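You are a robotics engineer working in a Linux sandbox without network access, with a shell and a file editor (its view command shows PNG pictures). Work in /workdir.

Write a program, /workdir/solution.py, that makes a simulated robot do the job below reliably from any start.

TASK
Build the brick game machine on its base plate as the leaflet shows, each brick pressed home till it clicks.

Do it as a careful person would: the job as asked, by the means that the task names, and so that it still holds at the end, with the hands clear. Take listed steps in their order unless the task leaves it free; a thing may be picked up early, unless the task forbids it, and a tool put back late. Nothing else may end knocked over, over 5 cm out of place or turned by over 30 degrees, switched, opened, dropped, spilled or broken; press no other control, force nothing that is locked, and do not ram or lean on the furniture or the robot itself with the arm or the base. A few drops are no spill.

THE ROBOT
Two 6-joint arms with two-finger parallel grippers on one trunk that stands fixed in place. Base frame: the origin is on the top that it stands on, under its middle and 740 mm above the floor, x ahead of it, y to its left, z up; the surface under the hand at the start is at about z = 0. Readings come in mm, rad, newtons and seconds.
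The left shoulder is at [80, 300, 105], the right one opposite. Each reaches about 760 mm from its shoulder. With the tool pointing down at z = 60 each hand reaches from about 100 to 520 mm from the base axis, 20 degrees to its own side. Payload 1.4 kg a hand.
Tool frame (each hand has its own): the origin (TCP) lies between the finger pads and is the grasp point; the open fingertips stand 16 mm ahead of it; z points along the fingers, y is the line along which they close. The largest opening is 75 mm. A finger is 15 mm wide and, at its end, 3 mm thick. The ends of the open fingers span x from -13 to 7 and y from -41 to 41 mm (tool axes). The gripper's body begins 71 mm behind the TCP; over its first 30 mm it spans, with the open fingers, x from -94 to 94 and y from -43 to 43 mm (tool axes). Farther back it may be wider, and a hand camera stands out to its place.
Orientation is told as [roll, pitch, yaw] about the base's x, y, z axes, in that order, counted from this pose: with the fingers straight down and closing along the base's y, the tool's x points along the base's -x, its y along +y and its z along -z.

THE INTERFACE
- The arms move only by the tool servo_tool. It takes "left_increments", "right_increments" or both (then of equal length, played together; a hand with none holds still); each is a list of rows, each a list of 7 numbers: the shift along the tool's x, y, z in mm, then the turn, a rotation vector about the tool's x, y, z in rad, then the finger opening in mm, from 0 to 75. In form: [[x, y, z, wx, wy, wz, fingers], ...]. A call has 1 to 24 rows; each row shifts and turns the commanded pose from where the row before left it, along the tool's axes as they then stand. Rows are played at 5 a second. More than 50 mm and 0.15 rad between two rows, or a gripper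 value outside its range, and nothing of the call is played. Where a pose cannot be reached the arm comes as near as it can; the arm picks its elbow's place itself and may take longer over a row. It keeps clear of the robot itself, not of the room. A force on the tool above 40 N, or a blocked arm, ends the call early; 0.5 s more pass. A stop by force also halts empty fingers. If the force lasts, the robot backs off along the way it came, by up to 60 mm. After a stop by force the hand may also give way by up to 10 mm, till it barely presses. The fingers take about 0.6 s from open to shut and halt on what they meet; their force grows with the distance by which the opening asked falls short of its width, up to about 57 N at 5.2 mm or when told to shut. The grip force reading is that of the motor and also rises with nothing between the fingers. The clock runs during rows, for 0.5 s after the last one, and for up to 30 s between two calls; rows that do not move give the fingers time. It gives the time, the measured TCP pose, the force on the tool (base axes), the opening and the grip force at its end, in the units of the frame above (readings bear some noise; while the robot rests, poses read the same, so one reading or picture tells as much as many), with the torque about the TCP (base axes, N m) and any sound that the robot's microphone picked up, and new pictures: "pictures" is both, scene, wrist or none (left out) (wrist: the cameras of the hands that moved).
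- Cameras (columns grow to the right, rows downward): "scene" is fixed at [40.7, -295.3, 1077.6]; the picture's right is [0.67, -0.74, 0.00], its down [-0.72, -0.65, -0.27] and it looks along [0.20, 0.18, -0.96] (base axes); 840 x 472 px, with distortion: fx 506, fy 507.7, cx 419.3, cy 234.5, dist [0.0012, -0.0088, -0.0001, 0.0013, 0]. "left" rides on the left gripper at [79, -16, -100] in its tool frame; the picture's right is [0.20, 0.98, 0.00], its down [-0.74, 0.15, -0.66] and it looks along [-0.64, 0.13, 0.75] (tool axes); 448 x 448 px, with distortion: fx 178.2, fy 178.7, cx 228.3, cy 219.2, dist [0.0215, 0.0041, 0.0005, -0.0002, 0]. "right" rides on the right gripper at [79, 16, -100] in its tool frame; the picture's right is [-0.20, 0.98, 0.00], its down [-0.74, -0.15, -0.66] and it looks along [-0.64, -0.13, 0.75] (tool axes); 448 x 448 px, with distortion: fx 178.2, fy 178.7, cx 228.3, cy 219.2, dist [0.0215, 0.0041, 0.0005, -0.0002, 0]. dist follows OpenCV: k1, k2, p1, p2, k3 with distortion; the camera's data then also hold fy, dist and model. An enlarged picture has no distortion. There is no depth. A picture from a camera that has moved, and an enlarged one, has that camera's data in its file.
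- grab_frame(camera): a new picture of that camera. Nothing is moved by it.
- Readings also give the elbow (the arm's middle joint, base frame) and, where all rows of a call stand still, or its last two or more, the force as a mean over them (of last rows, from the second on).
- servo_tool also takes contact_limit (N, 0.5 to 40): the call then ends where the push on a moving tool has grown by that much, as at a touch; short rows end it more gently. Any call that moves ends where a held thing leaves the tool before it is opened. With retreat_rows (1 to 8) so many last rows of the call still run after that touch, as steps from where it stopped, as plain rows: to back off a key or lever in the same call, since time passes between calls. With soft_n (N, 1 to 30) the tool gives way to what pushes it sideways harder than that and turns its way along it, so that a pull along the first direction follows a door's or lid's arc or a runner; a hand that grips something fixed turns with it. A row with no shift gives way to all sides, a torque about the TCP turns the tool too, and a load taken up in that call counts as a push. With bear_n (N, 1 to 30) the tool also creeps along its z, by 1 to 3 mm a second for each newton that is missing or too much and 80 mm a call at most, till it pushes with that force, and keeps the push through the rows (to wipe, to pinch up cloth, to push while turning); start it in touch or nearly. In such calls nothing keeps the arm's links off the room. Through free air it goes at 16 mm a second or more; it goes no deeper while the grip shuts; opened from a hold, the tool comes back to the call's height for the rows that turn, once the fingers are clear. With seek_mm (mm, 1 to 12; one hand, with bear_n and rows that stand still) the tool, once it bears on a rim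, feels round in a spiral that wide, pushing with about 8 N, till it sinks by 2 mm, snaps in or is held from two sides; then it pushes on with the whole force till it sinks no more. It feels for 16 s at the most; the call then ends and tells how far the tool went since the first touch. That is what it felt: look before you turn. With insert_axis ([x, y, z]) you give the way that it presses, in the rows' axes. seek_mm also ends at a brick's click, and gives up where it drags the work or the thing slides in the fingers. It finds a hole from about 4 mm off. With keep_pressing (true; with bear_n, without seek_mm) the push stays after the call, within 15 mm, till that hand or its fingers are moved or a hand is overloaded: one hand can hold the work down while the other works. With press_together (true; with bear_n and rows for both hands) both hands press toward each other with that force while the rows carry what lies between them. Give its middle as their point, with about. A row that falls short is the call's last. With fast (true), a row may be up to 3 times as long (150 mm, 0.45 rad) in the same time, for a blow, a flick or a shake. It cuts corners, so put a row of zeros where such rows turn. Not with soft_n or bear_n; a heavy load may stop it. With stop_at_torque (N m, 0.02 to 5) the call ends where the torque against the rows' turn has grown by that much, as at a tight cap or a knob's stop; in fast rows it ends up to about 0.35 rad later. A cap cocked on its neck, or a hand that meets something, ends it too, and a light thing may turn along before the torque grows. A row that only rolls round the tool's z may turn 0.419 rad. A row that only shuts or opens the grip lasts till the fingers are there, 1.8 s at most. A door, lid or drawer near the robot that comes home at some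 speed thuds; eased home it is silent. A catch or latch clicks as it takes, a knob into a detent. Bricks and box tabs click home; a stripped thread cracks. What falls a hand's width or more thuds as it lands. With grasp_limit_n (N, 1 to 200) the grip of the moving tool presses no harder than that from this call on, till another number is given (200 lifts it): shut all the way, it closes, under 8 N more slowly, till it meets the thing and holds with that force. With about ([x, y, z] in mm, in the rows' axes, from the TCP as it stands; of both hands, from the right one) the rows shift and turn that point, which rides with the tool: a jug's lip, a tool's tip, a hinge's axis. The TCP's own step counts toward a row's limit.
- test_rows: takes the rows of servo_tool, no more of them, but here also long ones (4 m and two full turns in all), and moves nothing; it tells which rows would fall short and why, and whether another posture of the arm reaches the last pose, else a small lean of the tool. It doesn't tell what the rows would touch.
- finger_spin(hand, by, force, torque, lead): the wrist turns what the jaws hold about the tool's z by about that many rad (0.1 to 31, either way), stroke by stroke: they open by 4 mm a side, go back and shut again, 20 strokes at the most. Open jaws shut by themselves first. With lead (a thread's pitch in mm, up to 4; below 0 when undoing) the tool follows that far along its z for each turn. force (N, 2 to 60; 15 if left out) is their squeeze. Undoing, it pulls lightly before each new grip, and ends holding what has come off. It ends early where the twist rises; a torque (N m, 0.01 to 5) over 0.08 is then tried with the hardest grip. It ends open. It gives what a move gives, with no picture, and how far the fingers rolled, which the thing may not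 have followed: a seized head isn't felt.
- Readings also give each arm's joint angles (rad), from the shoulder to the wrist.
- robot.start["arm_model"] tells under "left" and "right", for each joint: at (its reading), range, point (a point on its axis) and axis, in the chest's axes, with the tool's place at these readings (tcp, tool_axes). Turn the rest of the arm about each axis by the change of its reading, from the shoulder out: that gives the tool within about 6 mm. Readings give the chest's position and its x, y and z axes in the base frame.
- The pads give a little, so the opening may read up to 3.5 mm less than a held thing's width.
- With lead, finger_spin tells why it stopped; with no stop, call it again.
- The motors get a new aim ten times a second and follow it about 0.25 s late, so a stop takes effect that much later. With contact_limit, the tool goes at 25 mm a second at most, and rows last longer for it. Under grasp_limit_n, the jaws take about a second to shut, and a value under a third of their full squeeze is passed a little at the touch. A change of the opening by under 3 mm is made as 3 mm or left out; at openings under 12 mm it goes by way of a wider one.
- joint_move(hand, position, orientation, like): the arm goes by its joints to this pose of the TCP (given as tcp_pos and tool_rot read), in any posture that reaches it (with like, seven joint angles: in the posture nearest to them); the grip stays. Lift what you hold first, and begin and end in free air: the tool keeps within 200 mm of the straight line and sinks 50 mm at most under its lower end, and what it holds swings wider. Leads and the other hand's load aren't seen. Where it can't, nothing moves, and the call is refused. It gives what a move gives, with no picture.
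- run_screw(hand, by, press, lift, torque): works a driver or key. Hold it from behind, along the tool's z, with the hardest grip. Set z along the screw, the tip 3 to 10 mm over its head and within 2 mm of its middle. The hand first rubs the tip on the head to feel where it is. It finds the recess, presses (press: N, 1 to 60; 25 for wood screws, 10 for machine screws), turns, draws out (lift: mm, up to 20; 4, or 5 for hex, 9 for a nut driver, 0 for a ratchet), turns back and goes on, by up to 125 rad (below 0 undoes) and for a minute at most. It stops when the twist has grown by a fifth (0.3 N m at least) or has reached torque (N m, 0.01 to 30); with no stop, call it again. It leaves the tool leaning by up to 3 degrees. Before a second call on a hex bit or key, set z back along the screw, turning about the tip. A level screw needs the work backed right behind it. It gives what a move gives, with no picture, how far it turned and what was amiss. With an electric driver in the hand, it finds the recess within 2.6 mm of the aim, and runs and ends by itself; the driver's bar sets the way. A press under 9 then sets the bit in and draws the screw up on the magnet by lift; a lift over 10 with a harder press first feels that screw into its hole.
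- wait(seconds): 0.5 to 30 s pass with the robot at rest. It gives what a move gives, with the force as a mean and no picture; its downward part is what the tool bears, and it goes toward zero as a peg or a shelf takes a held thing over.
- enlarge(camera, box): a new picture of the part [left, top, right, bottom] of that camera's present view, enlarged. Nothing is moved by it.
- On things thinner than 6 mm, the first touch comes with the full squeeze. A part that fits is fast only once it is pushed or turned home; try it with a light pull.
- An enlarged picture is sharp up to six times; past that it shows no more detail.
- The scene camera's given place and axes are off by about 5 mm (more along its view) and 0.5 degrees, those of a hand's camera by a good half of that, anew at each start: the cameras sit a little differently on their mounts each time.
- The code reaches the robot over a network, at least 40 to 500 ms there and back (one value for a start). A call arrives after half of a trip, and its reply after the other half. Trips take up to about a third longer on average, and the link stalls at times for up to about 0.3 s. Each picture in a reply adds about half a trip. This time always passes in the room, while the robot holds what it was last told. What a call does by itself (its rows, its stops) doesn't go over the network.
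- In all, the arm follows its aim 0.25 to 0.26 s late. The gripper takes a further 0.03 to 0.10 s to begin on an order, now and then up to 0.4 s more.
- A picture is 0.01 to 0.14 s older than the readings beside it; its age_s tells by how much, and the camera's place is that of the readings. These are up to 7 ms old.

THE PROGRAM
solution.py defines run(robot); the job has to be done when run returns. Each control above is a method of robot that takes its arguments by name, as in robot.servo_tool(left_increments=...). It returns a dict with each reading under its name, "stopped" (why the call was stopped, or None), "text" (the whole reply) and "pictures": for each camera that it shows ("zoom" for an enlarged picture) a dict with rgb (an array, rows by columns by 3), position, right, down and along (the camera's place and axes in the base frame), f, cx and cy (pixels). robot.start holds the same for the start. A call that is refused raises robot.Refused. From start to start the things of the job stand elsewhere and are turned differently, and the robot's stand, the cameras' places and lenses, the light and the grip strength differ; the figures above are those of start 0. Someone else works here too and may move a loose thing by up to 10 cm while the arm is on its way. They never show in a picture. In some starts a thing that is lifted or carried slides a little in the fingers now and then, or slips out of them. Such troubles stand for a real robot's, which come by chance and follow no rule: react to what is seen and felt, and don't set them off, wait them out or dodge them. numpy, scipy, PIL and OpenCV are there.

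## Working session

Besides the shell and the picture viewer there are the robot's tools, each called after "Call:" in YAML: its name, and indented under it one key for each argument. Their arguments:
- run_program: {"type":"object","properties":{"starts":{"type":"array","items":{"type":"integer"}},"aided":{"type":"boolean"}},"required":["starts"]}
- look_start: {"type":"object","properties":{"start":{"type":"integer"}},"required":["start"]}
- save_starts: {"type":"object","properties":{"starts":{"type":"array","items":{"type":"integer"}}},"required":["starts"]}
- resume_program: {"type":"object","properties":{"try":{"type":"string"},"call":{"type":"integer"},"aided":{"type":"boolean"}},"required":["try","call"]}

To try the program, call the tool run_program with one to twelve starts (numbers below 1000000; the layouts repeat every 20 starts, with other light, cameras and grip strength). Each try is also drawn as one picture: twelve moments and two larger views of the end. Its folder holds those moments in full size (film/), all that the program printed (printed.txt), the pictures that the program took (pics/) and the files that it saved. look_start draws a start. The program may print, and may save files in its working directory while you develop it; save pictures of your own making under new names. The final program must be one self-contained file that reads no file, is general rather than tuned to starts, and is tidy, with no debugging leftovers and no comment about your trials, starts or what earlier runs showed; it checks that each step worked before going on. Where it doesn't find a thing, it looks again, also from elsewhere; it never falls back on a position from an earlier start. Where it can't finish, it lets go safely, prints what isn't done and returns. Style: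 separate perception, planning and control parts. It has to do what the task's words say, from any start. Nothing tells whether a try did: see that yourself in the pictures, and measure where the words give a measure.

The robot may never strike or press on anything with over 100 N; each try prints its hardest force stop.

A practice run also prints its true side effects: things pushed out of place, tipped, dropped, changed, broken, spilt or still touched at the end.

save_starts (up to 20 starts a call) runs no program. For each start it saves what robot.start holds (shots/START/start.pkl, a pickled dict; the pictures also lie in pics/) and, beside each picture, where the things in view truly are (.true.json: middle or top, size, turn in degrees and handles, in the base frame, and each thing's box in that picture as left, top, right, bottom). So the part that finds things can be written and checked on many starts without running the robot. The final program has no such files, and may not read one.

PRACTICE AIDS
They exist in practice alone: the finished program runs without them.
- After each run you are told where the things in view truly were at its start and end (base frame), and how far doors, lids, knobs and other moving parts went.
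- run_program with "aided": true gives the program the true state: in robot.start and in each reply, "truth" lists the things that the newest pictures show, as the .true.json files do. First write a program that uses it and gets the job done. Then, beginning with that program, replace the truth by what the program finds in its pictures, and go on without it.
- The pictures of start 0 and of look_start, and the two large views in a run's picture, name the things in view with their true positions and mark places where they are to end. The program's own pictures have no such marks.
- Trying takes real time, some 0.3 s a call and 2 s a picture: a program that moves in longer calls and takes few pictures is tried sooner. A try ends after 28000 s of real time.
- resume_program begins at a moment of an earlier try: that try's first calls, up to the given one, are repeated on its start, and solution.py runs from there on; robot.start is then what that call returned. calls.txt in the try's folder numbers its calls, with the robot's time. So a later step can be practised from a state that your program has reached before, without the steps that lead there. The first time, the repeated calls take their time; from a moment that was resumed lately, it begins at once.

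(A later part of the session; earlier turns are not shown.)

```bash
cd /workdir && cat src/33_world.py src/36_calibrate.py src/37_track.py
```

```text
# =============================================================================
# What is known of the table
# =============================================================================

def block(frame, low, high):
    """A box as its middle's pose and its half sizes."""
    low, high = np.array(low, float), np.array(high, float)
    return frame @ shift((low + high) / 2), (high - low) / 2


def solids(blocks):
    return [Solid(box(-half, half)).moved(frame) for frame, half in blocks]


@dataclass
class Rest:
    """A way to lie on a level top."""
    frame: np.ndarray  # with the thing's centre at the origin
    height: float      # of the centre
    headings: list     # turns about the vertical in which it looks different
    rarity: float


class Shape:
    """Joined parts: a single piece, or the model as far as it is built."""

    def __init__(self, parts):
        self.parts, self.kind = parts, parts[0].kind
        self.outline = Outline.of_parts(parts)
        self.extremes = np.concatenate([apply(part.frame, part.kind.extremes) for part in parts])
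        self.extremes = self.extremes[ConvexHull(self.extremes).vertices]
        self.centre = (self.extremes.min(0) + self.extremes.max(0)) / 2
        self.screens = [Solid(part.kind.extremes).moved(part.frame) for part in parts[-8:]]
        self.blocks, self.lumps = [], []
        stud = np.r_[ring(10) * STUD_RADIUS, ring(10) * STUD_RADIUS + STUD_HEIGHT * Z]
        for part in parts:
            corners, studs, radius = part.kind.solid.corners, part.kind.studs, STUD_RADIUS * (X + Y)
            self.blocks += [block(part.frame, corners.min(0), corners.max(0)),
                            block(part.frame, studs.min(0) - radius, studs.max(0) + radius + STUD_HEIGHT * Z)]
            self.lumps += [apply(part.frame, lump) for lump in (corners, *(studs[:, None] + stud))]
        self.rests = [self._rest(ORIGIN, self.kind.symmetry if len(parts) == 1 else 1, 0)]
        if self.kind is not BASE_PLATE:
            self.rests.append(self._rest(np.pi * X, self.kind.symmetry, 0.12))
        self.all_rests = list(self.rests)
        if self.kind.height == BRICK_HEIGHT:
            sides = [self._rest(np.pi / 2 * side, 1, 0.04) for side in (X, Y, -X, -Y, 1.5 * X)]
            self.rests += sides[:{1: 5, 2: 2}.get(self.kind.symmetry, 1)]
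            self.all_rests += sides[:4]

    def plus(self, part):
        return model_shape(tuple(each for each in LEAFLET if each in self.parts or each is part))

    def minus(self, parts):
        return model_shape(tuple(each for each in self.parts if each not in parts))

    def uncovered(self):
        """The parts on the base plate of which a stud shows."""
        return [part for part in self.parts[1:]
                if norm(apply(part.frame, part.kind.studs)[:, None] - self.outline.studs).min() < 1]

    def _rest(self, tipping, symmetry, rarity):
        frame = turn(tipping) @ shift(-self.centre)
        headings = np.linspace(0, 2 * np.pi / symmetry, {1: 28, 2: 14, 4: 12}.get(symmetry, 1), endpoint=False)
        return Rest(frame, -apply(frame, self.extremes)[:, 2].min(), headings, rarity)


@functools.cache
def piece_shape(kind):
    return Shape((Part(kind, pose()),))


def lookalikes(kind):
    """The shapes of all pieces that have this kind's colour."""
    return [piece_shape(other) for other in KIT if other.colour == kind.colour]


@functools.cache
def model_shape(parts):
    return Shape(parts)


@dataclass(eq=False)
class Thing:
    shape: Shape
    frame: np.ndarray
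    score: float = 0.0
    seen_closely: bool = False

    @property
    def kind(self):
        return self.shape.kind

    @property
    def centre(self):
        return apply(self.frame, self.shape.centre)

    @property
    def extremes(self):
        return apply(self.frame, self.shape.extremes)

    @property
    def footprint(self):
        return cv2.convexHull(np.float32(self.extremes[:, :2]))

    @property
    def blocks(self):
        return [(self.frame @ frame, half) for frame, half in self.shape.blocks]

    def coincides(self, other, reach):
        """Whether the two are likely one and the same, or cannot both be there."""
        overlap, _ = cv2.intersectConvexConvex(self.footprint, other.footprint)
        if overlap > 0.4 * min(cv2.contourArea(self.footprint), cv2.contourArea(other.footprint)):
            return True
        return self.kind.look == other.kind.look and norm((self.centre - other.centre)[:2]) < reach


@dataclass
class Board:
    """The board that the work lies on; its sides run along the table's."""
    low: np.ndarray
    high: np.ndarray

    def inside(self, points):
        """How far within its edges the points lie."""
        return np.minimum(points[..., :2] - self.low, self.high - points[..., :2]).min(-1)

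    def height(self, points):
        return BOARD_HEIGHT * (self.inside(points) > 0)

    def before_leaflet(self, point):
        """Below 0 for a point where the leaflet stands."""
        return max(self.high[0] + 25 - point[0], abs(point[1] - (self.low[1] + self.high[1]) / 2) - 330)

    def supports(self, point):
        """Height and lean of what may bear a piece near this point: board, table or the board's edge."""
        depths = np.r_[point[:2] - self.low, self.high - point[:2]]
        options = [(BOARD_HEIGHT, ORIGIN)] * int(depths.min() > -15) + [(0.0, ORIGIN)] * int(depths.min() < 10)
        for depth, axis in zip(depths, (-Y, X, Y, -X)):
            if depth < 15 and depths.min() > -45:
                options += [(0.6 * BOARD_HEIGHT, axis * angle) for angle in (0.2, 0.38)]
        return options


@dataclass
class World:
    board: Board = None
    model: Thing = None
    pieces: list = field(default_factory=list)

    @property
    def things(self):
        return self.pieces + [self.model] * (self.model is not None)

    def renew(self, pieces):
        """Newly seen pieces take the place of those known there."""
        self.pieces = [old for old in self.pieces if not any(new.coincides(old, 35) for new in pieces)] + pieces

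    def settle(self):
        """Raises pieces that seem sunk into table or board, as a picture shows distance poorly."""
        for piece in self.pieces:
            points = piece.extremes
            depth = (BOARD_HEIGHT * (self.board.inside(points) > 6) - points[:, 2]).max()
            piece.frame = shift(max(depth, 0) * Z) @ piece.frame


# =============================================================================
# Perception: calibration from the fingertips and from things seen in several views
# =============================================================================

def mount_from_fingertips(view):
    """The camera's true pose on the tool, and how well the fingertips were matched."""
    mount = view.calibration.mount
    fit = Fitter(view.picture(), Outline.of_fingertips(view.opening)).fit(
        inverse(mount), spread([3, 3, 7], 0.004, TIP * Z, mount[:3, :3]))
    return inverse(fit.frame), fit.score


class Sighting:
    """A thing in one view. It is kept in the camera's axes, so it follows a new calibration."""

    def __init__(self, view, thing):
        self.view, self.shape, self.score = view, thing.shape, thing.score
        self.seen = inverse(view.camera) @ thing.frame

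    @property
    def thing(self):
        return Thing(self.shape, self.view.camera @ self.seen, self.score)


def group_sightings(sightings, reach):
    """The sightings of each thing, the best one first."""
    groups = []
    for sighting in sorted(sightings, key=lambda sighting: -sighting.score):
        thing = sighting.thing
        match = min(groups, key=lambda group: norm(group[0].thing.centre - thing.centre), default=None)
        if match and match[0].thing.coincides(thing, reach) and all(s.view is not sighting.view for s in match):
            match.append(sighting)
        else:
            groups.append([sighting])
    return groups


def calibrate(calibrations, plate_sightings, groups=()):
    """Sets joint offsets and camera mounts so that all views agree on a level base plate and on the pieces' tops."""
    plate = plate_sightings[0].thing.frame
    plate = pose(rot(Z * heading(plate)), [*plate[:2, 3], BOARD_HEIGHT])
    quarters = [turn(Z * np.pi / 2 * np.round((heading(plate) - heading(s.thing.frame)) * 2 / np.pi))
                for s in plate_sightings]
    groups = [group for group in groups if len(group) > 1]
    views = {s.view for s in itertools.chain(plate_sightings, *groups)}

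    def adopt(values):
        for calibration, own in zip(calibrations, values[3:].reshape(-1, 9)):
            calibration.adjust(own)
        return twisted(plate, np.array([values[0], values[1], 0, 0, 0, values[2] / 100]))

    def misfit(values):
        level = adopt(values)
        cameras = {view: view.camera for view in views}
        errors = [twist_between(level, cameras[s.view] @ s.seen @ quarter) / np.repeat([0.7, 0.004], 3)
                  for s, quarter in zip(plate_sightings, quarters)]
        for group in groups:
            tops = np.array([apply(cameras[s.view] @ s.seen, s.shape.kind.height * Z) for s in group])
            rays = unit(tops - [cameras[s.view][:3, 3] for s in group])
            weights = (np.eye(3) - 0.8 * rays[:, None] * rays[..., None]).reshape(-1, 3) / 1.2
            weighted = np.einsum("ij,ij->i", weights, np.repeat(tops, 3, 0))
            errors.append(weights @ np.linalg.solve(weights.T @ weights, weights.T @ weighted) - weighted)
        return np.concatenate([*errors, values[3:]])

    values = least_squares(misfit, np.zeros(3 + 9 * len(calibrations)), method="lm", max_nfev=90).x
    return adopt(least_squares(misfit, values, loss="cauchy", f_scale=2.5, max_nfev=12).x)


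# =============================================================================
# Perception: keeping track of things
# =============================================================================

SURE = 0.7
GOOD_FIT = 0.5
FAIR_FIT = 0.4


def pieces_in(view, board, obstacles, kinds=KIT):
    """The loose pieces in a view that have the colour of one of the kinds."""
    finder = Finder(view.picture(), board, obstacles)
    one_of_each_colour = {kind.colour: kind for kind in kinds}.values()
    return [thing for kind in one_of_each_colour for thing in finder.find(lookalikes(kind))]


def equal_poses(kind, frame):
    count = min(kind.symmetry, 16)
    return [frame @ turn(Z * 2 * np.pi * index / count) for index in range(count)]


def nearest_equal(kind, frame, like):
    """The pose that looks the same as the given one and is turned most like the other."""
    angle = heading(inverse(frame) @ like)
    return frame @ turn(Z * (angle - wrap(angle, 2 * np.pi / kind.symmetry) * (kind.form != "round")))


def refit(picture, thing, covariance, in_front=()):
    """The thing as the picture shows it near its last pose; other things may screen it."""
    to_camera = inverse(picture.frame)
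    screens = picture.screens + [solid.moved(to_camera @ other.frame) for other in in_front for solid in other.shape.screens]
    fit = Fitter(picture, thing.shape.outline, screens).fit(to_camera @ thing.frame, covariance)
    frame = picture.frame @ fit.frame
    return Thing(thing.shape, nearest_equal(thing.kind, frame, thing.frame), fit.score)


def refit_model(picture, model, about, widely, in_front=()):
    """The model near its last pose. A wide search also tries it a stud aside, as rows of studs look alike."""
    covariance = spread(1.5, [0.005, 0.005, 0.012], about)
    seen = refit(picture, model, covariance * (12 if widely else 1), in_front)
    while widely:
        others = [refit(picture, Thing(model.shape, seen.frame @ shift(PITCH * way)), covariance / 9, in_front)
                  for way in (X, Y, -X, -Y)]
        best = max(others, key=lambda thing: thing.score)
        if best.score < seen.score + 0.02:
            break
        seen = best
    return seen


def part_as_seen(picture, model, part):
    """The piece at or near a part's place on the model, or None; and whether it is in place."""
    piece, rest = Thing(piece_shape(part.kind), model.frame @ part.frame), Thing(model.shape.minus([part]), model.frame)
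    seen = refit(picture, piece, spread(0.4, 0.005), [rest])
    if seen.score < GOOD_FIT + 0.1:
        perched = refit(picture, Thing(piece.shape, shift(STUD_HEIGHT * Z) @ piece.frame), spread([3, 3, 1], 0.08), [rest])
        if perched.score > max(seen.score + 0.15, GOOD_FIT):
            return perched, False
    return (seen, True) if seen.score > FAIR_FIT else (None, False)


class Ranging:
    """A held piece's distance from the camera. One picture shows it poorly, so it is averaged, or felt."""

    def __init__(self, eye):
        self.eye, self.sights, self.felt = eye, [], None

    @property
    def distance(self):
        return self.felt or np.mean(norm(self.sights))

    def steadied(self, held):
        """The newly seen pose, slid along the line of sight. A piece that has slipped is measured afresh."""
        sight = held.centre - self.eye
        if self.sights and norm(np.cross(unit(sight), self.sights[0])) > 1.5:
            self.sights, self.felt = [], None
        self.sights.append(sight)
        return shift(unit(sight) * self.distance - sight) @ held.frame

    def felt_higher(self, held, height, up):
        """The pose of a piece whose touch has shown it to be so much higher than it was seen."""
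        sight = unit(held.centre - self.eye)
        self.felt = self.distance + height / (sight @ up)
        return shift(self.eye + sight * self.felt - held.centre) @ held.frame


def likeliest_offset(failures):
    """Where a piece should seem to be to meet its studs, given where it seemed to be when it did not."""
    def meets(gaps):
        return 1 / (1 + np.exp((norm(gaps) - STUD_CAPTURE) / 0.15))

    offsets = np.mgrid[-12:13, -12:13].reshape(2, -1).T * 0.15
    belief = (1 + (norm(offsets) / 0.7) ** 2) ** -3
    for failure in failures:
        belief *= 1 - 0.93 * meets(offsets - failure)
    return offsets[(meets(offsets[:, None] - offsets) @ belief).argmax()]
```

```bash
cd /workdir && cat src/65_station.py src/70_handling.py
```

```text
# =============================================================================
# Control: taking the arms about the table and looking around
# =============================================================================

class Station:
    """Both arms and what they know of the table. One arm works while the other is parked."""

    def __init__(self, robot):
        self.sounds = []
        self.arms = [Arm(robot, hand, self.sounds) for hand in HANDS]
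        self.world = World()
        self.scans = itertools.count()
        self.last_driven = None

    def space(self, arm, without=None):
        return Space(arm, self.arms, self.world, [thing for thing in self.world.things if thing is not without])

    def obstacles(self, with_model=True):
        return solids(stand_blocks(self.arms) + (self.world.model.blocks if with_model else []))

    def working_arm_first(self):
        return sorted(self.arms, key=lambda arm: -norm(arm.q - PARKED))

    def _take_over(self, arm):
        if arm is not self.last_driven:
            arm.reset_aim()
            self.last_driven = arm

    def _go(self, arm, q):
        self._take_over(arm)
        load = arm.held.extremes if arm.held else NO_LOAD
        for _ in range(3):
            if arm.follow(self.space(arm).route(arm.q, q, max(arm.opening, arm.fingers), load)):
                return
            arm.swing_up(20)
        raise OutOfReach(f"the {arm.hand} arm finds no way")

    def park(self, arm):
        if np.abs(arm.q - PARKED).max() > 0.08:
            self._go(arm, PARKED)

    def travel(self, arm, q, opening=None):
        """Takes an arm to a posture. Its fingers, if empty, go to the opening once they have room for that."""
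        for other in self.arms:
            if other is not arm:
                self.park(other)
        if opening is not None and not arm.held:
            space = self.space(arm)
            if min(space.room_clearance(arm.q, each) for each in np.linspace(arm.opening, opening, 5)) < 0:
                self._take_over(arm)
                arm.swing_up(25)
            arm.fingers = opening
        self._go(arm, q)

    def can_take(self, move):
        """Asks the robot whether it lets the hand come to a grasp, if that lies close to the robot itself."""
        arm, opening, tool = move.arm, move.grasp.opening, move.piece.frame @ move.grasp.tool
        q, above = (arm.calibration.solve(shift(height * Z) @ tool) for height in (0, STANDOFF))
        space = self.space(arm)
        if min(space.own_clearance(q, opening), space.own_clearance(above, opening)) > 30:
            return True
        for each in self.working_arm_first():
            self.park(each)
        self._take_over(arm)
        arm.grip(opening)
        drawn_back = np.r_[above[0], DRAWN_BACK, above[5]]
        way = [*np.linspace(arm.aim, drawn_back, 3)[1:], *np.linspace(drawn_back, above, 4)[1:-1]]
        return arm.allows(way, [above, above + arm.lead(above - drawn_back), q + arm.lead(q - above),
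                                q + arm.lead(arm.SHOULDER), q + arm.lead(above - q)])

    def measure_mount(self, arm):
        """Finds how the camera sits on the hand, against backgrounds until one shows the fingertips well."""
        results = []
        for x, y in ((330, 260), (300, 190), (380, 200), (270, 280)):
            self.travel(arm, arm.posture(tool_pose([x, arm.side * y, 110])))
            tips = np.concatenate([solid.corners for solid in finger_solids(FULL_OPENING, 1)])
            results.append(mount_from_fingertips(arm.look(apply(arm.tool, tips), 20)))
            if results[-1][1] > 0.5:
                break
        arm.calibration.set_mount(max(results, key=lambda result: result[1])[0])

    def scan(self, near, far):
        """Views of the table between near and far to each arm's side; no far means past the board's end."""
        views, board = [], self.world.board
        for arm in self.working_arm_first():
            cells = table_cells(arm.side, near, far or max(arm.side * board.low[1], arm.side * board.high[1]) + 70)
            for q, area in self.space(arm).cover(cells, next(self.scans)) if len(cells) else ():
                self.travel(arm, q, FULL_OPENING)
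                views.append(arm.take(area))
        return views

    def _views(self, arm, postures, points, margin=12.0):
        """A view of the points from each of the postures that the arm gets to."""
        for q in postures:
            try:
                self.travel(arm, q, FULL_OPENING)
            except OutOfReach:
                continue
            yield arm.look(points, margin)

    def overviews(self, centre, radius):
        """Views of the surroundings of a point, one after the other and each from elsewhere."""
        for arm in sorted(self.arms, key=lambda arm: norm(arm.chain.base - centre)):
            yield from self._views(arm, self.space(arm).diverse_viewpoints(centre, 3, (240, 300, 380)), centre + ring(8) * radius)

    def _plate_sightings(self, plate):
        sightings = []
        for arm in self.working_arm_first():
            postures = self.space(arm).diverse_viewpoints(plate.centre, 6, (200, 260, 320, 380))
            for view in self._views(arm, sorted(postures, key=lambda q: q[5]), plate.extremes, 25):
                found = Finder(view.picture(), None, self.obstacles(False)).find([plate.shape])
                sightings += [Sighting(view, thing) for thing in found if thing.score > SURE]
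        return sightings

    def _still_there(self, sighting):
        """Whether a second look from the same place shows the base plate as the sighting did."""
        arm, plate = next(arm for arm in self.arms if arm.calibration is sighting.view.calibration), sighting.thing
        self.travel(arm, sighting.view.q)
        seen = refit_model(arm.look(plate.extremes, 25).picture(), plate, plate.shape.centre, True)
        return seen.score > FAIR_FIT and norm((seen.centre - plate.centre)[:2]) < 7

    def _piece_sightings(self, views, least_score, kinds=KIT):
        obstacles = self.obstacles()
        return group_sightings([Sighting(view, thing) for view in views
                                for thing in pieces_in(view, self.world.board, obstacles, kinds)
                                if thing.score > least_score], 35)

    def survey(self):
        """Calibrates arms and cameras, and finds base plate, board and pieces."""
        world, calibrations = self.world, [arm.calibration for arm in self.arms]
        for arm in self.arms:
            self.measure_mount(arm)
        views = self.scan(-100, 390)
        plates = [thing for view in views
                  for thing in Finder(view.picture(), None, self.obstacles(False)).find([model_shape(LEAFLET[:1])])]
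        for plate in sorted(plates, key=lambda thing: -thing.score)[:3]:
            sightings = self._plate_sightings(plate)
            if len(sightings) >= 5:
                break
        else:
            raise Setback("the base plate was not found")
        if not self._still_there(sightings[0]):
            raise Setback("the base plate was moved while it was measured")
        world.model = Thing(model_shape(LEAFLET[:1]), calibrate(calibrations, sightings))
        world.board = find_board((view.picture() for view in views), world.model)
        views += self.scan(400, None)
        world.model.frame = calibrate(calibrations, sightings, self._piece_sightings(views, 0.65))
        world.board = find_board((view.picture() for view in views), world.model)
        world.pieces = [group[0].thing for group in self._piece_sightings(views, SURE - 0.02)]

    def look_around(self, centre, kind):
        """Takes stock of the pieces near a point, from more sides as long as none of the kind shows."""
        for view in self.overviews(centre, 130):
            found = [group[0].thing for group in self._piece_sightings([view], SURE - 0.02)]
            self.world.renew(found)
            if any(thing.kind is kind and norm(thing.centre - centre) < 130 for thing in found):
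                return

    def search_table(self, kind):
        """Looks over the whole table for a piece of this kind, then more closely at whatever may be one."""
        likely = [group[0].thing for group in self._piece_sightings(self.scan(-100, None), 0.4, [kind])]
        self.world.renew([thing for thing in likely if thing.score > SURE])
        for thing in sorted(likely, key=lambda thing: thing.kind.look != kind.look)[:6]:
            if not any(piece.kind is kind for piece in self.world.pieces):
                self.look_around(thing.centre, kind)

    def find_model(self):
        """Finds the model anew, as it may have been moved or have lost its last parts."""
        model = self.world.model
        shapes = list(dict.fromkeys(model.shape.minus(model.shape.parts[:0:-1][:count]) for count in (0, 1, 3)))
        for view in self.overviews(model.centre, 150):
            found = Finder(view.picture(), self.world.board, self.obstacles(False)).find(shapes, heading(model.frame))
            best = max(found, key=lambda thing: thing.score, default=None)
            if best and best.score > 0.62:
                model.frame = best.frame
                return
        raise ModelMoved("the model was not found")

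    def inspect_model(self):
        """Checks the uncovered parts. One that no view shows in its place counts as a loose piece again."""
        model = self.world.model
        doubtful, strays, located = model.shape.uncovered(), {}, False
        for view in self.overviews(model.centre, 75) if doubtful else ():
            picture = view.picture()
            seen = refit_model(picture, model, model.shape.centre, True)
            if seen.score < FAIR_FIT:
                continue
            model.frame, located = seen.frame, True
            for part in list(doubtful):
                piece, in_place = part_as_seen(picture, model, part)
                strays[part] = strays.get(part) or piece
                if in_place:
                    doubtful.remove(part)
            if not doubtful:
                break
        if doubtful and not located:
            raise ModelMoved("the model is not where it was")
        model.shape = model.shape.minus(doubtful)
        for part in doubtful:
            print(f"The {part.kind.name} is not in its place")
            if strays[part]:
                self.world.pieces.append(strays[part])
            else:
                self.look_around(model.frame[:3, 3], part.kind)


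# =============================================================================
# Control: taking a piece and setting it down
# =============================================================================

def confirm_piece(station, arm, piece):
    """Measures the piece from above. If it is not as planned for, the surroundings are looked at anew."""
    view = arm.look(piece.extremes, 28)
    found = [thing for thing in pieces_in(view, station.world.board, station.obstacles(), [piece.kind])
             if thing.score > 0.6 and norm(thing.centre - piece.centre) < 40]
    seen = min(found, key=lambda thing: norm(thing.centre - piece.centre), default=None)
    if seen is None or seen.kind is piece.kind and (piece.seen_closely and seen.score < piece.score
                                                    or seen.frame[2, 2] < -0.9 < piece.frame[2, 2]):
        kept = refit(view.picture(), piece, spread(5, 0.06, piece.shape.centre), [station.world.model])
        seen = kept if kept.score > GOOD_FIT + 0.08 else seen
    if seen and seen.kind is piece.kind:
        frame = nearest_equal(piece.kind, seen.frame, piece.frame)
        if norm(seen.centre - piece.centre) < 18 and norm(twist_between(piece.frame, frame)[3:]) < 0.2:
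            piece.frame = frame
            return
    station.world.pieces.remove(piece)
    if seen:
        seen.seen_closely = True
        station.world.renew([seen])
    else:
        station.look_around(piece.centre, piece.kind)
    raise Setback(f"the {piece.kind.name} does not lie as it was seen before")


def close_in(arm, piece, grasp, model):
    """Brings the open fingers around the piece. For a shallow grasp they feel their way down at the end."""
    tool, tips = piece.frame @ grasp.tool, shift(TIP * Z)
    upward = unit(Z - tool[2, 1] * tool[:3, 1])
    above = shift(upward * (piece.extremes[:, 2].max() - tip_corners(tool)[:, 2].min() + 3)) @ tool
    shallow = grasp.on_studs or piece.kind.height == PLATE_HEIGHT
    hover = 4.5 * (shallow and arm.chain.swings_steeply(piece.centre))
    arm.fingers = grasp.opening
    arm.slide(above)
    arm.align(tips, above @ tips, tolerances(1.5 if grasp.on_studs else 2.5, 4, 0.03, 0.03))
    if not grasp.on_studs:
        arm.slide(shift((2 + hover) * Z) @ tool)
    tolerance = tolerances(0.7, 2, 0.02, 0.02) if grasp.on_studs else tolerances(1.2, 2, 0.02, 0.03)
    for leniency in (1.3, 1.3, 1.6, 2, 3):
        picture = arm.look(piece.extremes).picture()
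        seen = refit(picture, piece, spread(2, 0.015, piece.shape.centre), [model])
        if seen.score < GOOD_FIT:
            seen = refit(picture, piece, spread(4, 0.06, piece.shape.centre), [model])
        if seen.score < FAIR_FIT:
            raise Setback(f"the {piece.kind.name} was lost from sight")
        piece.frame = seen.frame
        if within_tolerance(arm.misalignment(tips, piece.frame @ grasp.tool @ tips, tolerance, hover)[0], leniency):
            break
        arm.align(tips, piece.frame @ grasp.tool @ tips, tolerance, hover, 5)
    else:
        raise Setback(f"the fingers did not come into line with the {piece.kind.name}")
    if hover:
        arm.swing(TIP * Z, apply(piece.frame @ grasp.tool, TIP * Z)[2] - 3.5)
        arm.relax()
    elif shallow:
        arm.align(tips, shift(-1.5 * Z) @ piece.frame @ grasp.tool @ tips, tolerances(2, 0.8, 0.04, 0.05), tries=3)


def squared(held, grasp):
    """The held piece's pose, turned and slid so that the gripped faces lie flat on the pads."""
    frame = shift(PADS) @ turn(np.cross(held.frame[:3, :3] @ grasp.across, Y)) @ shift(-PADS) @ held.frame
    return shift(-Y * apply(frame, held.kind.centre)[1]) @ frame


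def measure_hold(arm, picture, in_front=()):
    """Measures how the piece sits in the fingers, and tells whether the picture shows that."""
    if not arm.has_load:
        raise Setback(f"the {arm.held.kind.name} is not in the fingers")
    flat = not arm.grasp.on_studs and arm.opening < arm.grasp.width + 1
    frame = squared(arm.held, arm.grasp) if flat else arm.held.frame
    piece, axes, pads = Thing(arm.held.shape, arm.tool @ frame), frame[:3, :3].T, apply(inverse(frame), PADS)
    seen = refit(picture, piece, spread([1, 0.5, 0.7], [0.01, 0.03, 0.02], pads, axes), in_front)
    if seen.score < max(arm.held.score - 0.08, GOOD_FIT):
        turns = np.maximum([0.04, 0.2, 0.06], 0.4 * norm(arm.grasp.skew))
        seen = max(seen, refit(picture, piece, spread([4, 1, 4], turns, pads, axes), in_front), key=lambda thing: thing.score)
    if seen.score >= FAIR_FIT:
        arm.held = Thing(seen.shape, inverse(arm.tool) @ seen.frame, min(seen.score, 0.8))
    return seen.score >= FAIR_FIT


def pick_up(station, move):
    arm, piece, grasp, space = move.arm, move.piece, move.grasp, station.space(move.arm)
    above = arm.posture(shift(STANDOFF * Z) @ piece.frame @ grasp.tool)
    roomy = space.room_clearance(above, FULL_OPENING) > 12 and space.own_clearance(above, FULL_OPENING) > 25
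    station.travel(arm, above, FULL_OPENING if roomy else grasp.opening)
    confirm_piece(station, arm, piece)
    close_in(arm, piece, grasp, station.world.model)
    arm.grip(0)
    if not -3 < arm.opening - grasp.width < 1 + 22 * norm(grasp.skew):
        raise Setback(f"the fingers closed to {arm.opening:.0f} mm on the {piece.kind.name}")
    station.world.pieces.remove(piece)
    arm.held, arm.grasp = Thing(piece.shape, inverse(arm.tool) @ piece.frame, 0.8), grasp
    if arm.opening < grasp.width + 1:
        arm.held.frame = squared(arm.held, grasp)
    arm.rise(STANDOFF)
    if not measure_hold(arm, arm.look(arm.load.extremes).picture()):
        raise Setback(f"the {piece.kind.name} sits askew in the fingers")


def set_down(station, arm, spots):
    """Lays the held piece on the first of the spots that the arm can serve, and looks how it came to lie."""
    shape, opening = arm.held.shape, min(arm.opening + 12, FULL_OPENING)
    tool = station.space(arm).release_pose(arm.held, opening, spots)
    if tool is None:
        raise Setback(f"there is no place to set the {shape.kind.name} down")
    station.travel(arm, arm.posture(shift(30 * Z) @ tool))
    arm.slide(shift(3 * Z) @ tool)
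    arm.swing(arm.held.centre, apply(tool, arm.held.centre)[2] - 1.5)
    arm.relax()
    piece, arm.held = Thing(shape, arm.tool @ arm.held.frame), None
    station.world.pieces.append(piece)
    arm.grip(opening)
    arm.rise(STANDOFF)
    arm.grip(FULL_OPENING)
    found = pieces_in(arm.look(piece.extremes, 28), station.world.board, station.obstacles(), [shape.kind])
    found = [thing for thing in found if thing.score > 0.6 and thing.kind is shape.kind and thing.coincides(piece, 30)]
    station.world.pieces.remove(piece)
    station.world.renew(found)
    if not found:
        station.look_around(piece.centre, shape.kind)
```

```bash
cd /workdir && cat src/75_seating.py src/80_job.py
```

```text
# =============================================================================
# Control: pressing a piece home
# =============================================================================

class Seating:
    """Brings the held piece over its studs by sight, sets it on them and presses till it clicks."""

    HOVER = 3.2
    TRIES = 12

    def __init__(self, station, arm, part, target):
        self.station, self.arm, self.part, self.target = station, arm, part, target
        self.model = station.world.model
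        self.studs = apply(inverse(target) @ part.frame, engaged_studs(part))
        self.ranging = Ranging(arm.calibration.mount[:3, 3])
        self.miss = None     # the twist from the seat to the piece, as last seen
        self.level = np.inf  # the seat's height while the model stands on the board
        self.sunk = 0.0      # how far the last push took the piece down
        self.clings = False  # whether the model has risen with the piece
        self.touches = False  # whether the piece was last seen on the model
        self.drifts = []     # how far each landing ended from where it was foreseen
        self.heard = len(arm.sounds)
        reach = part.kind.half[0]
        self.tolerance = tolerances(0.4, 2.2, 0.45 / max(reach, 25), 0.1 if part.kind.form == "round" else 0.3 / reach)

    @property
    def seat(self):
        return self.model.frame @ self.target

    def observe(self, widely=False):
        """Measures model and piece in one picture. Down on its studs, the piece may be hidden by its neighbours."""
        arm, kind, reach = self.arm, self.part.kind, 100 if widely else 22
        near_seat = apply(self.target, box([*-kind.half - reach, -reach], [*kind.half + reach, 0]))
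        near_seat = apply(self.model.frame, np.clip(near_seat, self.model.shape.extremes.min(0), self.model.shape.extremes.max(0)))
        picture = arm.look(np.r_[arm.load.extremes, near_seat], 14 if widely else 4).picture()
        seen = refit_model(picture, self.model, self.target[:3, 3], widely, [arm.load])
        if seen.score < GOOD_FIT and not widely:
            return self.observe(True)
        if seen.score < GOOD_FIT:
            raise ModelMoved("the model is not where it was")
        self.model.frame, self.model.score = seen.frame, seen.score
        self.miss = twist_between(self.seat, arm.load.frame)
        if measure_hold(arm, picture, [self.model]):
            arm.held.frame = self.ranging.steadied(arm.held)
            self.miss = twist_between(self.seat, arm.load.frame)
        elif self.miss[2] > STUD_HEIGHT + 1:
            raise Setback(f"the {kind.name} sits askew in the fingers")
        self.clings |= self.seat[2, 3] > self.level + 2.5 and self.miss[2] < STUD_HEIGHT

    def over_studs(self):
        return norm(self.miss[:2]) < 3 and self.miss[2] > -2.5 and norm(self.miss[3:5]) < 0.15

    def astray(self):
        return self.miss is None or self.miss[2] > 15

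    def clicked(self):
        return self.arm.sounds[self.heard:][-1:] == ["click"]

    def engaged(self):
        deep = self.miss[2] < 1.3 or self.sunk > 0.9 and self.miss[2] < STUD_HEIGHT - 1
        return self.over_studs() and (deep or self.clings)

    def approach(self):
        """Comes down a little away from the pieces that stand beside the seat."""
        arm, aside = self.arm, 5.0 * away_from_neighbours(self.part, self.model.shape.parts)

        def waiting(height):
            return self.model.frame @ shift(aside + height * Z) @ self.target

        if self.miss is not None:
            arm.rise(12)
        self.station.travel(arm, arm.posture(waiting(30) @ inverse(arm.held.frame)))
        self.observe(True)
        if aside.any() or norm(self.miss[:2]) > 10:
            arm.align(arm.held.frame, waiting(30), tolerances(2, 5, 0.03, 0.03))
        arm.slide(waiting(13) @ inverse(arm.held.frame))
        arm.align(arm.held.frame, waiting(STUD_HEIGHT), tolerances(2, 5, 0.03, 0.03), 13 - STUD_HEIGHT, 3)
        arm.swing(arm.held.frame[:3, 3], waiting(STUD_HEIGHT + self.HOVER + 0.5)[2, 3])

    def landing(self, offset):
        """The pose on the studs' tops. It leans back, as the shoulder will tip the piece while it goes down."""
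        shoulder = self.arm.chain.jacobian(self.arm.q, self.arm.held.frame[:3, 3])[:, 1]
        lean = self.seat[:3, :3].T @ shoulder[3:] * 0.6 * STUD_HEIGHT / shoulder[2]
        return twisted(self.seat, np.r_[offset, STUD_HEIGHT, lean])

    def land(self, offset):
        """Nudges the piece over its studs and lowers it onto them, unless it is caught high above them."""
        arm, aim = self.arm, offset - np.sum(self.drifts, 0) / (len(self.drifts) + 0.7)
        for tries_left, leniency in zip(range(11, -1, -1), np.geomspace(1, 2.5, 12)):
            self.observe()
            self.touches = self.miss[2] < STUD_HEIGHT
            if self.astray() and leniency > 1.1:
                return
            self.level = min(self.level, self.seat[2, 3] + 0.5)
            error, effect = arm.misalignment(arm.held.frame, self.landing(aim), self.tolerance, self.HOVER)
            if within_tolerance(error, leniency) or self.engaged() or not tries_left:
                break
            arm.nudge(error, effect)
        foreseen, self.touches = aim - (error * self.tolerance)[:2] @ self.seat[:2, :2], True
        self.lower()
        self.observe()
        self.drifts.append(np.clip(self.miss[:2] - foreseen, -1.5, 1.5))

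    def lower(self):
        self.arm.swing(self.arm.held.frame[:3, 3], min(self.seat[2, 3], self.level + 1) + min(self.miss[2], STUD_HEIGHT) - 1.2)

    def push(self, patience):
        """Presses harder step by step, to one step past the click or until the piece sinks no more or not at all."""
        arm, heard, touch = self.arm, len(self.arm.sounds), None
        enough = 2.5 + 2.4 * len(self.studs) + patience * (0.5 if juts_out(self.part) else 2)
        for force in rising_forces(self.part):
            before, clicked = self.miss[2], "click" in arm.sounds[heard:]
            arm.press(apply(arm.held.frame, self.studs.mean(0)), force)
            self.observe()
            touch = self.miss[2] if touch is None else touch
            self.sunk = touch - self.miss[2]
            stalled = force >= enough and before - self.miss[2] < 0.15 and (self.sunk < 0.4 or self.miss[2] < 0.8)
            if clicked or stalled or "pop" in arm.sounds[heard:] or not self.over_studs() or norm(arm.force) > 33:
                return

    def feel_distance(self):
        """A piece that did not go on rests on the studs' tops, which tells how far from the camera it is."""
        arm, lowest = self.arm, apply(twisted(pose(), self.miss), self.studs)[:, 2].min()
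        arm.held.frame = self.ranging.felt_higher(arm.held, 0.9 * np.clip(STUD_HEIGHT - lowest, -1, 2), arm.tool[2, :3])
        self.miss = twist_between(self.seat, arm.load.frame)

    def caught(self):
        """Whether the piece is on its studs in spite of a setback, so that lifting it would lift the model."""
        if self.clicked() or not self.touches:
            return self.touches
        self.arm.relax()
        self.arm.swing_up(6)
        self.observe(True)
        if self.engaged():
            self.lower()
        return self.engaged()

    def let_go(self):
        arm, space = self.arm, self.station.space(self.arm)
        openings = [min(arm.grasp.width + play, FULL_OPENING) for play in (16, 12, 9, 6)]
        arm.held, self.model.shape = None, self.model.shape.plus(self.part)
        arm.relax()
        arm.grip(next((opening for opening in openings if space.clearance(arm.q, opening) > 1), openings[-1]))
        arm.swing_up(7)
        arm.rise(23)

    def put_on(self):
        arm, failures = self.arm, []
        for _ in range(self.TRIES):
            if self.astray():
                self.approach()
            self.sunk, self.heard, offset = 0.0, len(arm.sounds), likeliest_offset(failures)
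            self.land(offset)
            if self.engaged() or norm(self.miss[:2] - offset) < 1.2 and not self.astray():
                self.push(len(failures))
                if self.engaged() or self.clicked() and self.miss[2] < STUD_HEIGHT / 2:
                    return
                if not self.over_studs():
                    raise ModelMoved("the model gave way")
                self.feel_distance()
                failures.append(self.miss[:2])
                arm.relax()
            arm.swing_up(self.HOVER + 0.5)
        raise Setback(f"the {self.part.kind.name} does not go onto its studs")

    def run(self):
        """Leaves the piece on its studs with the hand above it."""
        try:
            self.put_on()
        except Setback:
            if not (self.arm.has_load and self.caught()):
                raise
        self.let_go()


def press_with_fingertips(station, spot):
    """Presses on a spot of the model with the shut fingers, harder step by step to one step past a sound."""
    model = station.world.model
    options = [(arm, station.space(arm).fingertip_pose(apply(model.frame, spot.top), heading(model.frame @ spot.part.frame)))
               for arm in station.working_arm_first()]
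    arm, tool = next(((arm, tool) for arm, tool in options if tool is not None), (None, None))
    if arm is None:
        return
    tool, tip = inverse(model.frame) @ tool, shift(apply(inverse(tool) @ model.frame, spot.top))
    station.travel(arm, arm.posture(model.frame @ shift(20 * Z) @ tool), 30)
    seen = refit_model(arm.look(model.extremes).picture(), model, spot.top, True)
    if seen.score < GOOD_FIT:
        raise ModelMoved("the model is not where it was")
    model.frame = seen.frame
    arm.grip(0)
    arm.slide(model.frame @ shift(8 * Z) @ tool)
    arm.align(tip, model.frame @ tool @ tip, tolerances(1.0, 2.5, 0.06, 0.06), 4.0)
    heard = len(arm.sounds)
    arm.swing(tip[:3, 3], apply(model.frame, spot.top)[2] - 0.8)
    for force in spot.forces:
        sounded = arm.sounds[heard:]
        arm.press(tip[:3, 3], force)
        if sounded or juts_out(spot.part) and "pop" in arm.sounds[heard:] or norm(arm.force) > 34:
            break
    arm.relax()
    arm.swing(tip[:3, 3], apply(model.frame, spot.top)[2] + 5)
    arm.rise(18)


# =============================================================================
# The job
# =============================================================================

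class Job:
    """Works through the leaflet, part by part."""

    TRIES = 16

    def __init__(self, robot):
        self.station = Station(robot)
        self.arms, self.world = self.station.arms, self.station.world
        self.troubles = Setback, robot.Refused
        self.loose = 0         # parts that have yet to click
        self.newest = None     # the part that was put on last, until it is made fast
        self.unsettled = False  # whether something was heard to pop or fall

    @property
    def missing(self):
        built = self.world.model.shape.parts if self.world.model else ()
        return [part for part in LEAFLET[1:] if part not in built]

    def persist(self, step, *arguments):
        """Repeats a step until it tells that it is done, tidying up after each setback."""
        for _ in range(self.TRIES):
            try:
                if step(*arguments):
                    return
            except self.troubles as trouble:
                print(f"Setback: {trouble}")
                self.recover(isinstance(trouble, ModelMoved))
        raise Setback("too many tries have failed")

    def recover(self, model_moved=False):
        """Gets the hands empty and into free air."""
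        for _ in range(3):
            try:
                for arm in self.station.working_arm_first():
                    self.free_hand(arm)
                self.station.last_driven = None
                if model_moved:
                    self.station.find_model()
                    self.station.inspect_model()
                return
            except self.troubles as trouble:
                print(f"Setback: {trouble}")

    def free_hand(self, arm):
        if arm.held and arm.opening > 5:
            arm.relax()
            arm.rise(30)
            set_down(self.station, arm, spots_as_held(self.arms, self.world, arm))
            return
        lost, arm.held = arm.held, None
        if self.station.space(arm).room_clearance(arm.q, arm.opening) < 12:
            arm.relax()
            arm.grip(min(arm.opening + 5, FULL_OPENING))
            arm.rise(30)
        if lost:
            self.station.look_around(np.r_[apply(arm.tool, lost.centre)[:2], BOARD_HEIGHT], lost.kind)

    def prepare(self):
        self.station.survey()
        self.world.model.frame = best_heading(self.arms, self.world)
        return True

    def advance(self, tried):
        """Moves a piece on its way to the next place of the model; tells whether it is there."""
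        part = self.missing[0]
        self.world.settle()
        moves = itertools.islice(Planner(self.arms, self.world, part, tried).moves(), 60)
        move = next(filter(self.station.can_take, moves), None)
        if move is None:
            self.station.search_table(part.kind)
            return False
        arm = move.arm
        tried.append(move)
        pick_up(self.station, move)
        if move.spot is not None:
            set_down(self.station, arm, [move.spot, *spots_as_held(self.arms, self.world, arm)])
            return False
        _, target = Planner(self.arms, self.world, part).seat(arm, inverse(arm.held.frame), move.grasp.release, True)
        if target is None:
            raise Setback(f"the {part.kind.name} cannot be seated as it is held")
        try:
            Seating(self.station, arm, part, target).run()
        except self.troubles:
            if part in self.missing:
                raise
            self.recover()
        self.newest = part
        return True

    def listen(self):
        """Counts in the sounds since the last time. A part that comes loose pops once for each that bears it."""
        sounds = self.station.sounds
        pops = [sound for sound, _ in itertools.groupby(sounds)].count("pop")
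        self.loose = max(self.loose + pops - sounds.count("click"), int(sounds[-1:] == ["pop"]))
        self.unsettled |= any(sound != "click" for sound in sounds)
        sounds.clear()

    def press_home(self, spots, owed):
        """Presses on one spot after the other as long as more than so many clicks are owed."""
        while spots and self.loose > owed:
            press_with_fingertips(self.station, spots.pop(0))
            self.listen()
        return True

    def make_fast(self, part):
        """Gets the click that a new part owes. The bearer of a jutting part is pressed down again in any case."""
        clicked, owed = "click" in self.station.sounds, self.loose
        self.loose += 1
        self.listen()
        spots = sorted(pressing_spots(self.world.model.shape.parts),
                       key=lambda spot: (clicked or spot.part is not part, part.step - spot.part.step > 1, juts_out(spot.part)))
        own = [spot for spot in spots if spot.part is part]
        if juts_out(part):
            self.persist(self.press_home, [] if clicked else list(own), owed)
            spots = [spot for spot in spots if clicked or spot not in own]
            self.persist(self.press_home, [spots.pop(0)], -1)
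        self.persist(self.press_home, spots[:6], owed)

    def inspect(self):
        count = len(self.missing)
        self.station.inspect_model()
        self.loose, self.unsettled = max(0, self.loose + count - len(self.missing)), False
        return True

    def build(self):
        self.persist(self.prepare)
        for _ in range(2 * len(LEAFLET)):
            owed = self.loose
            self.persist(self.advance, [])
            self.make_fast(self.newest)
            print(f"Step {self.newest.step}: the {self.newest.kind.name} is on")
            if not self.missing:
                self.persist(self.press_home, list(pressing_spots(self.world.model.shape.parts)), 0)
            if self.loose > owed or self.unsettled or not self.missing:
                self.persist(self.inspect)
            if not self.missing:
                return

    def finish(self):
        self.recover()
        for arm in self.arms:
            self.station.park(arm)

    def report(self):
        if self.loose:
            print(f"Not done: {self.loose} of the parts were not heard to click")
        for part in self.missing:
            print(f"Not done: the {part.kind.name} of step {part.step} is not built in")


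def run(robot):
    job = Job(robot)
    for stage in (job.build, job.finish):
        try:
            stage()
        except Exception as trouble:
            print(f"Giving up: {trouble}")
    job.report()
```

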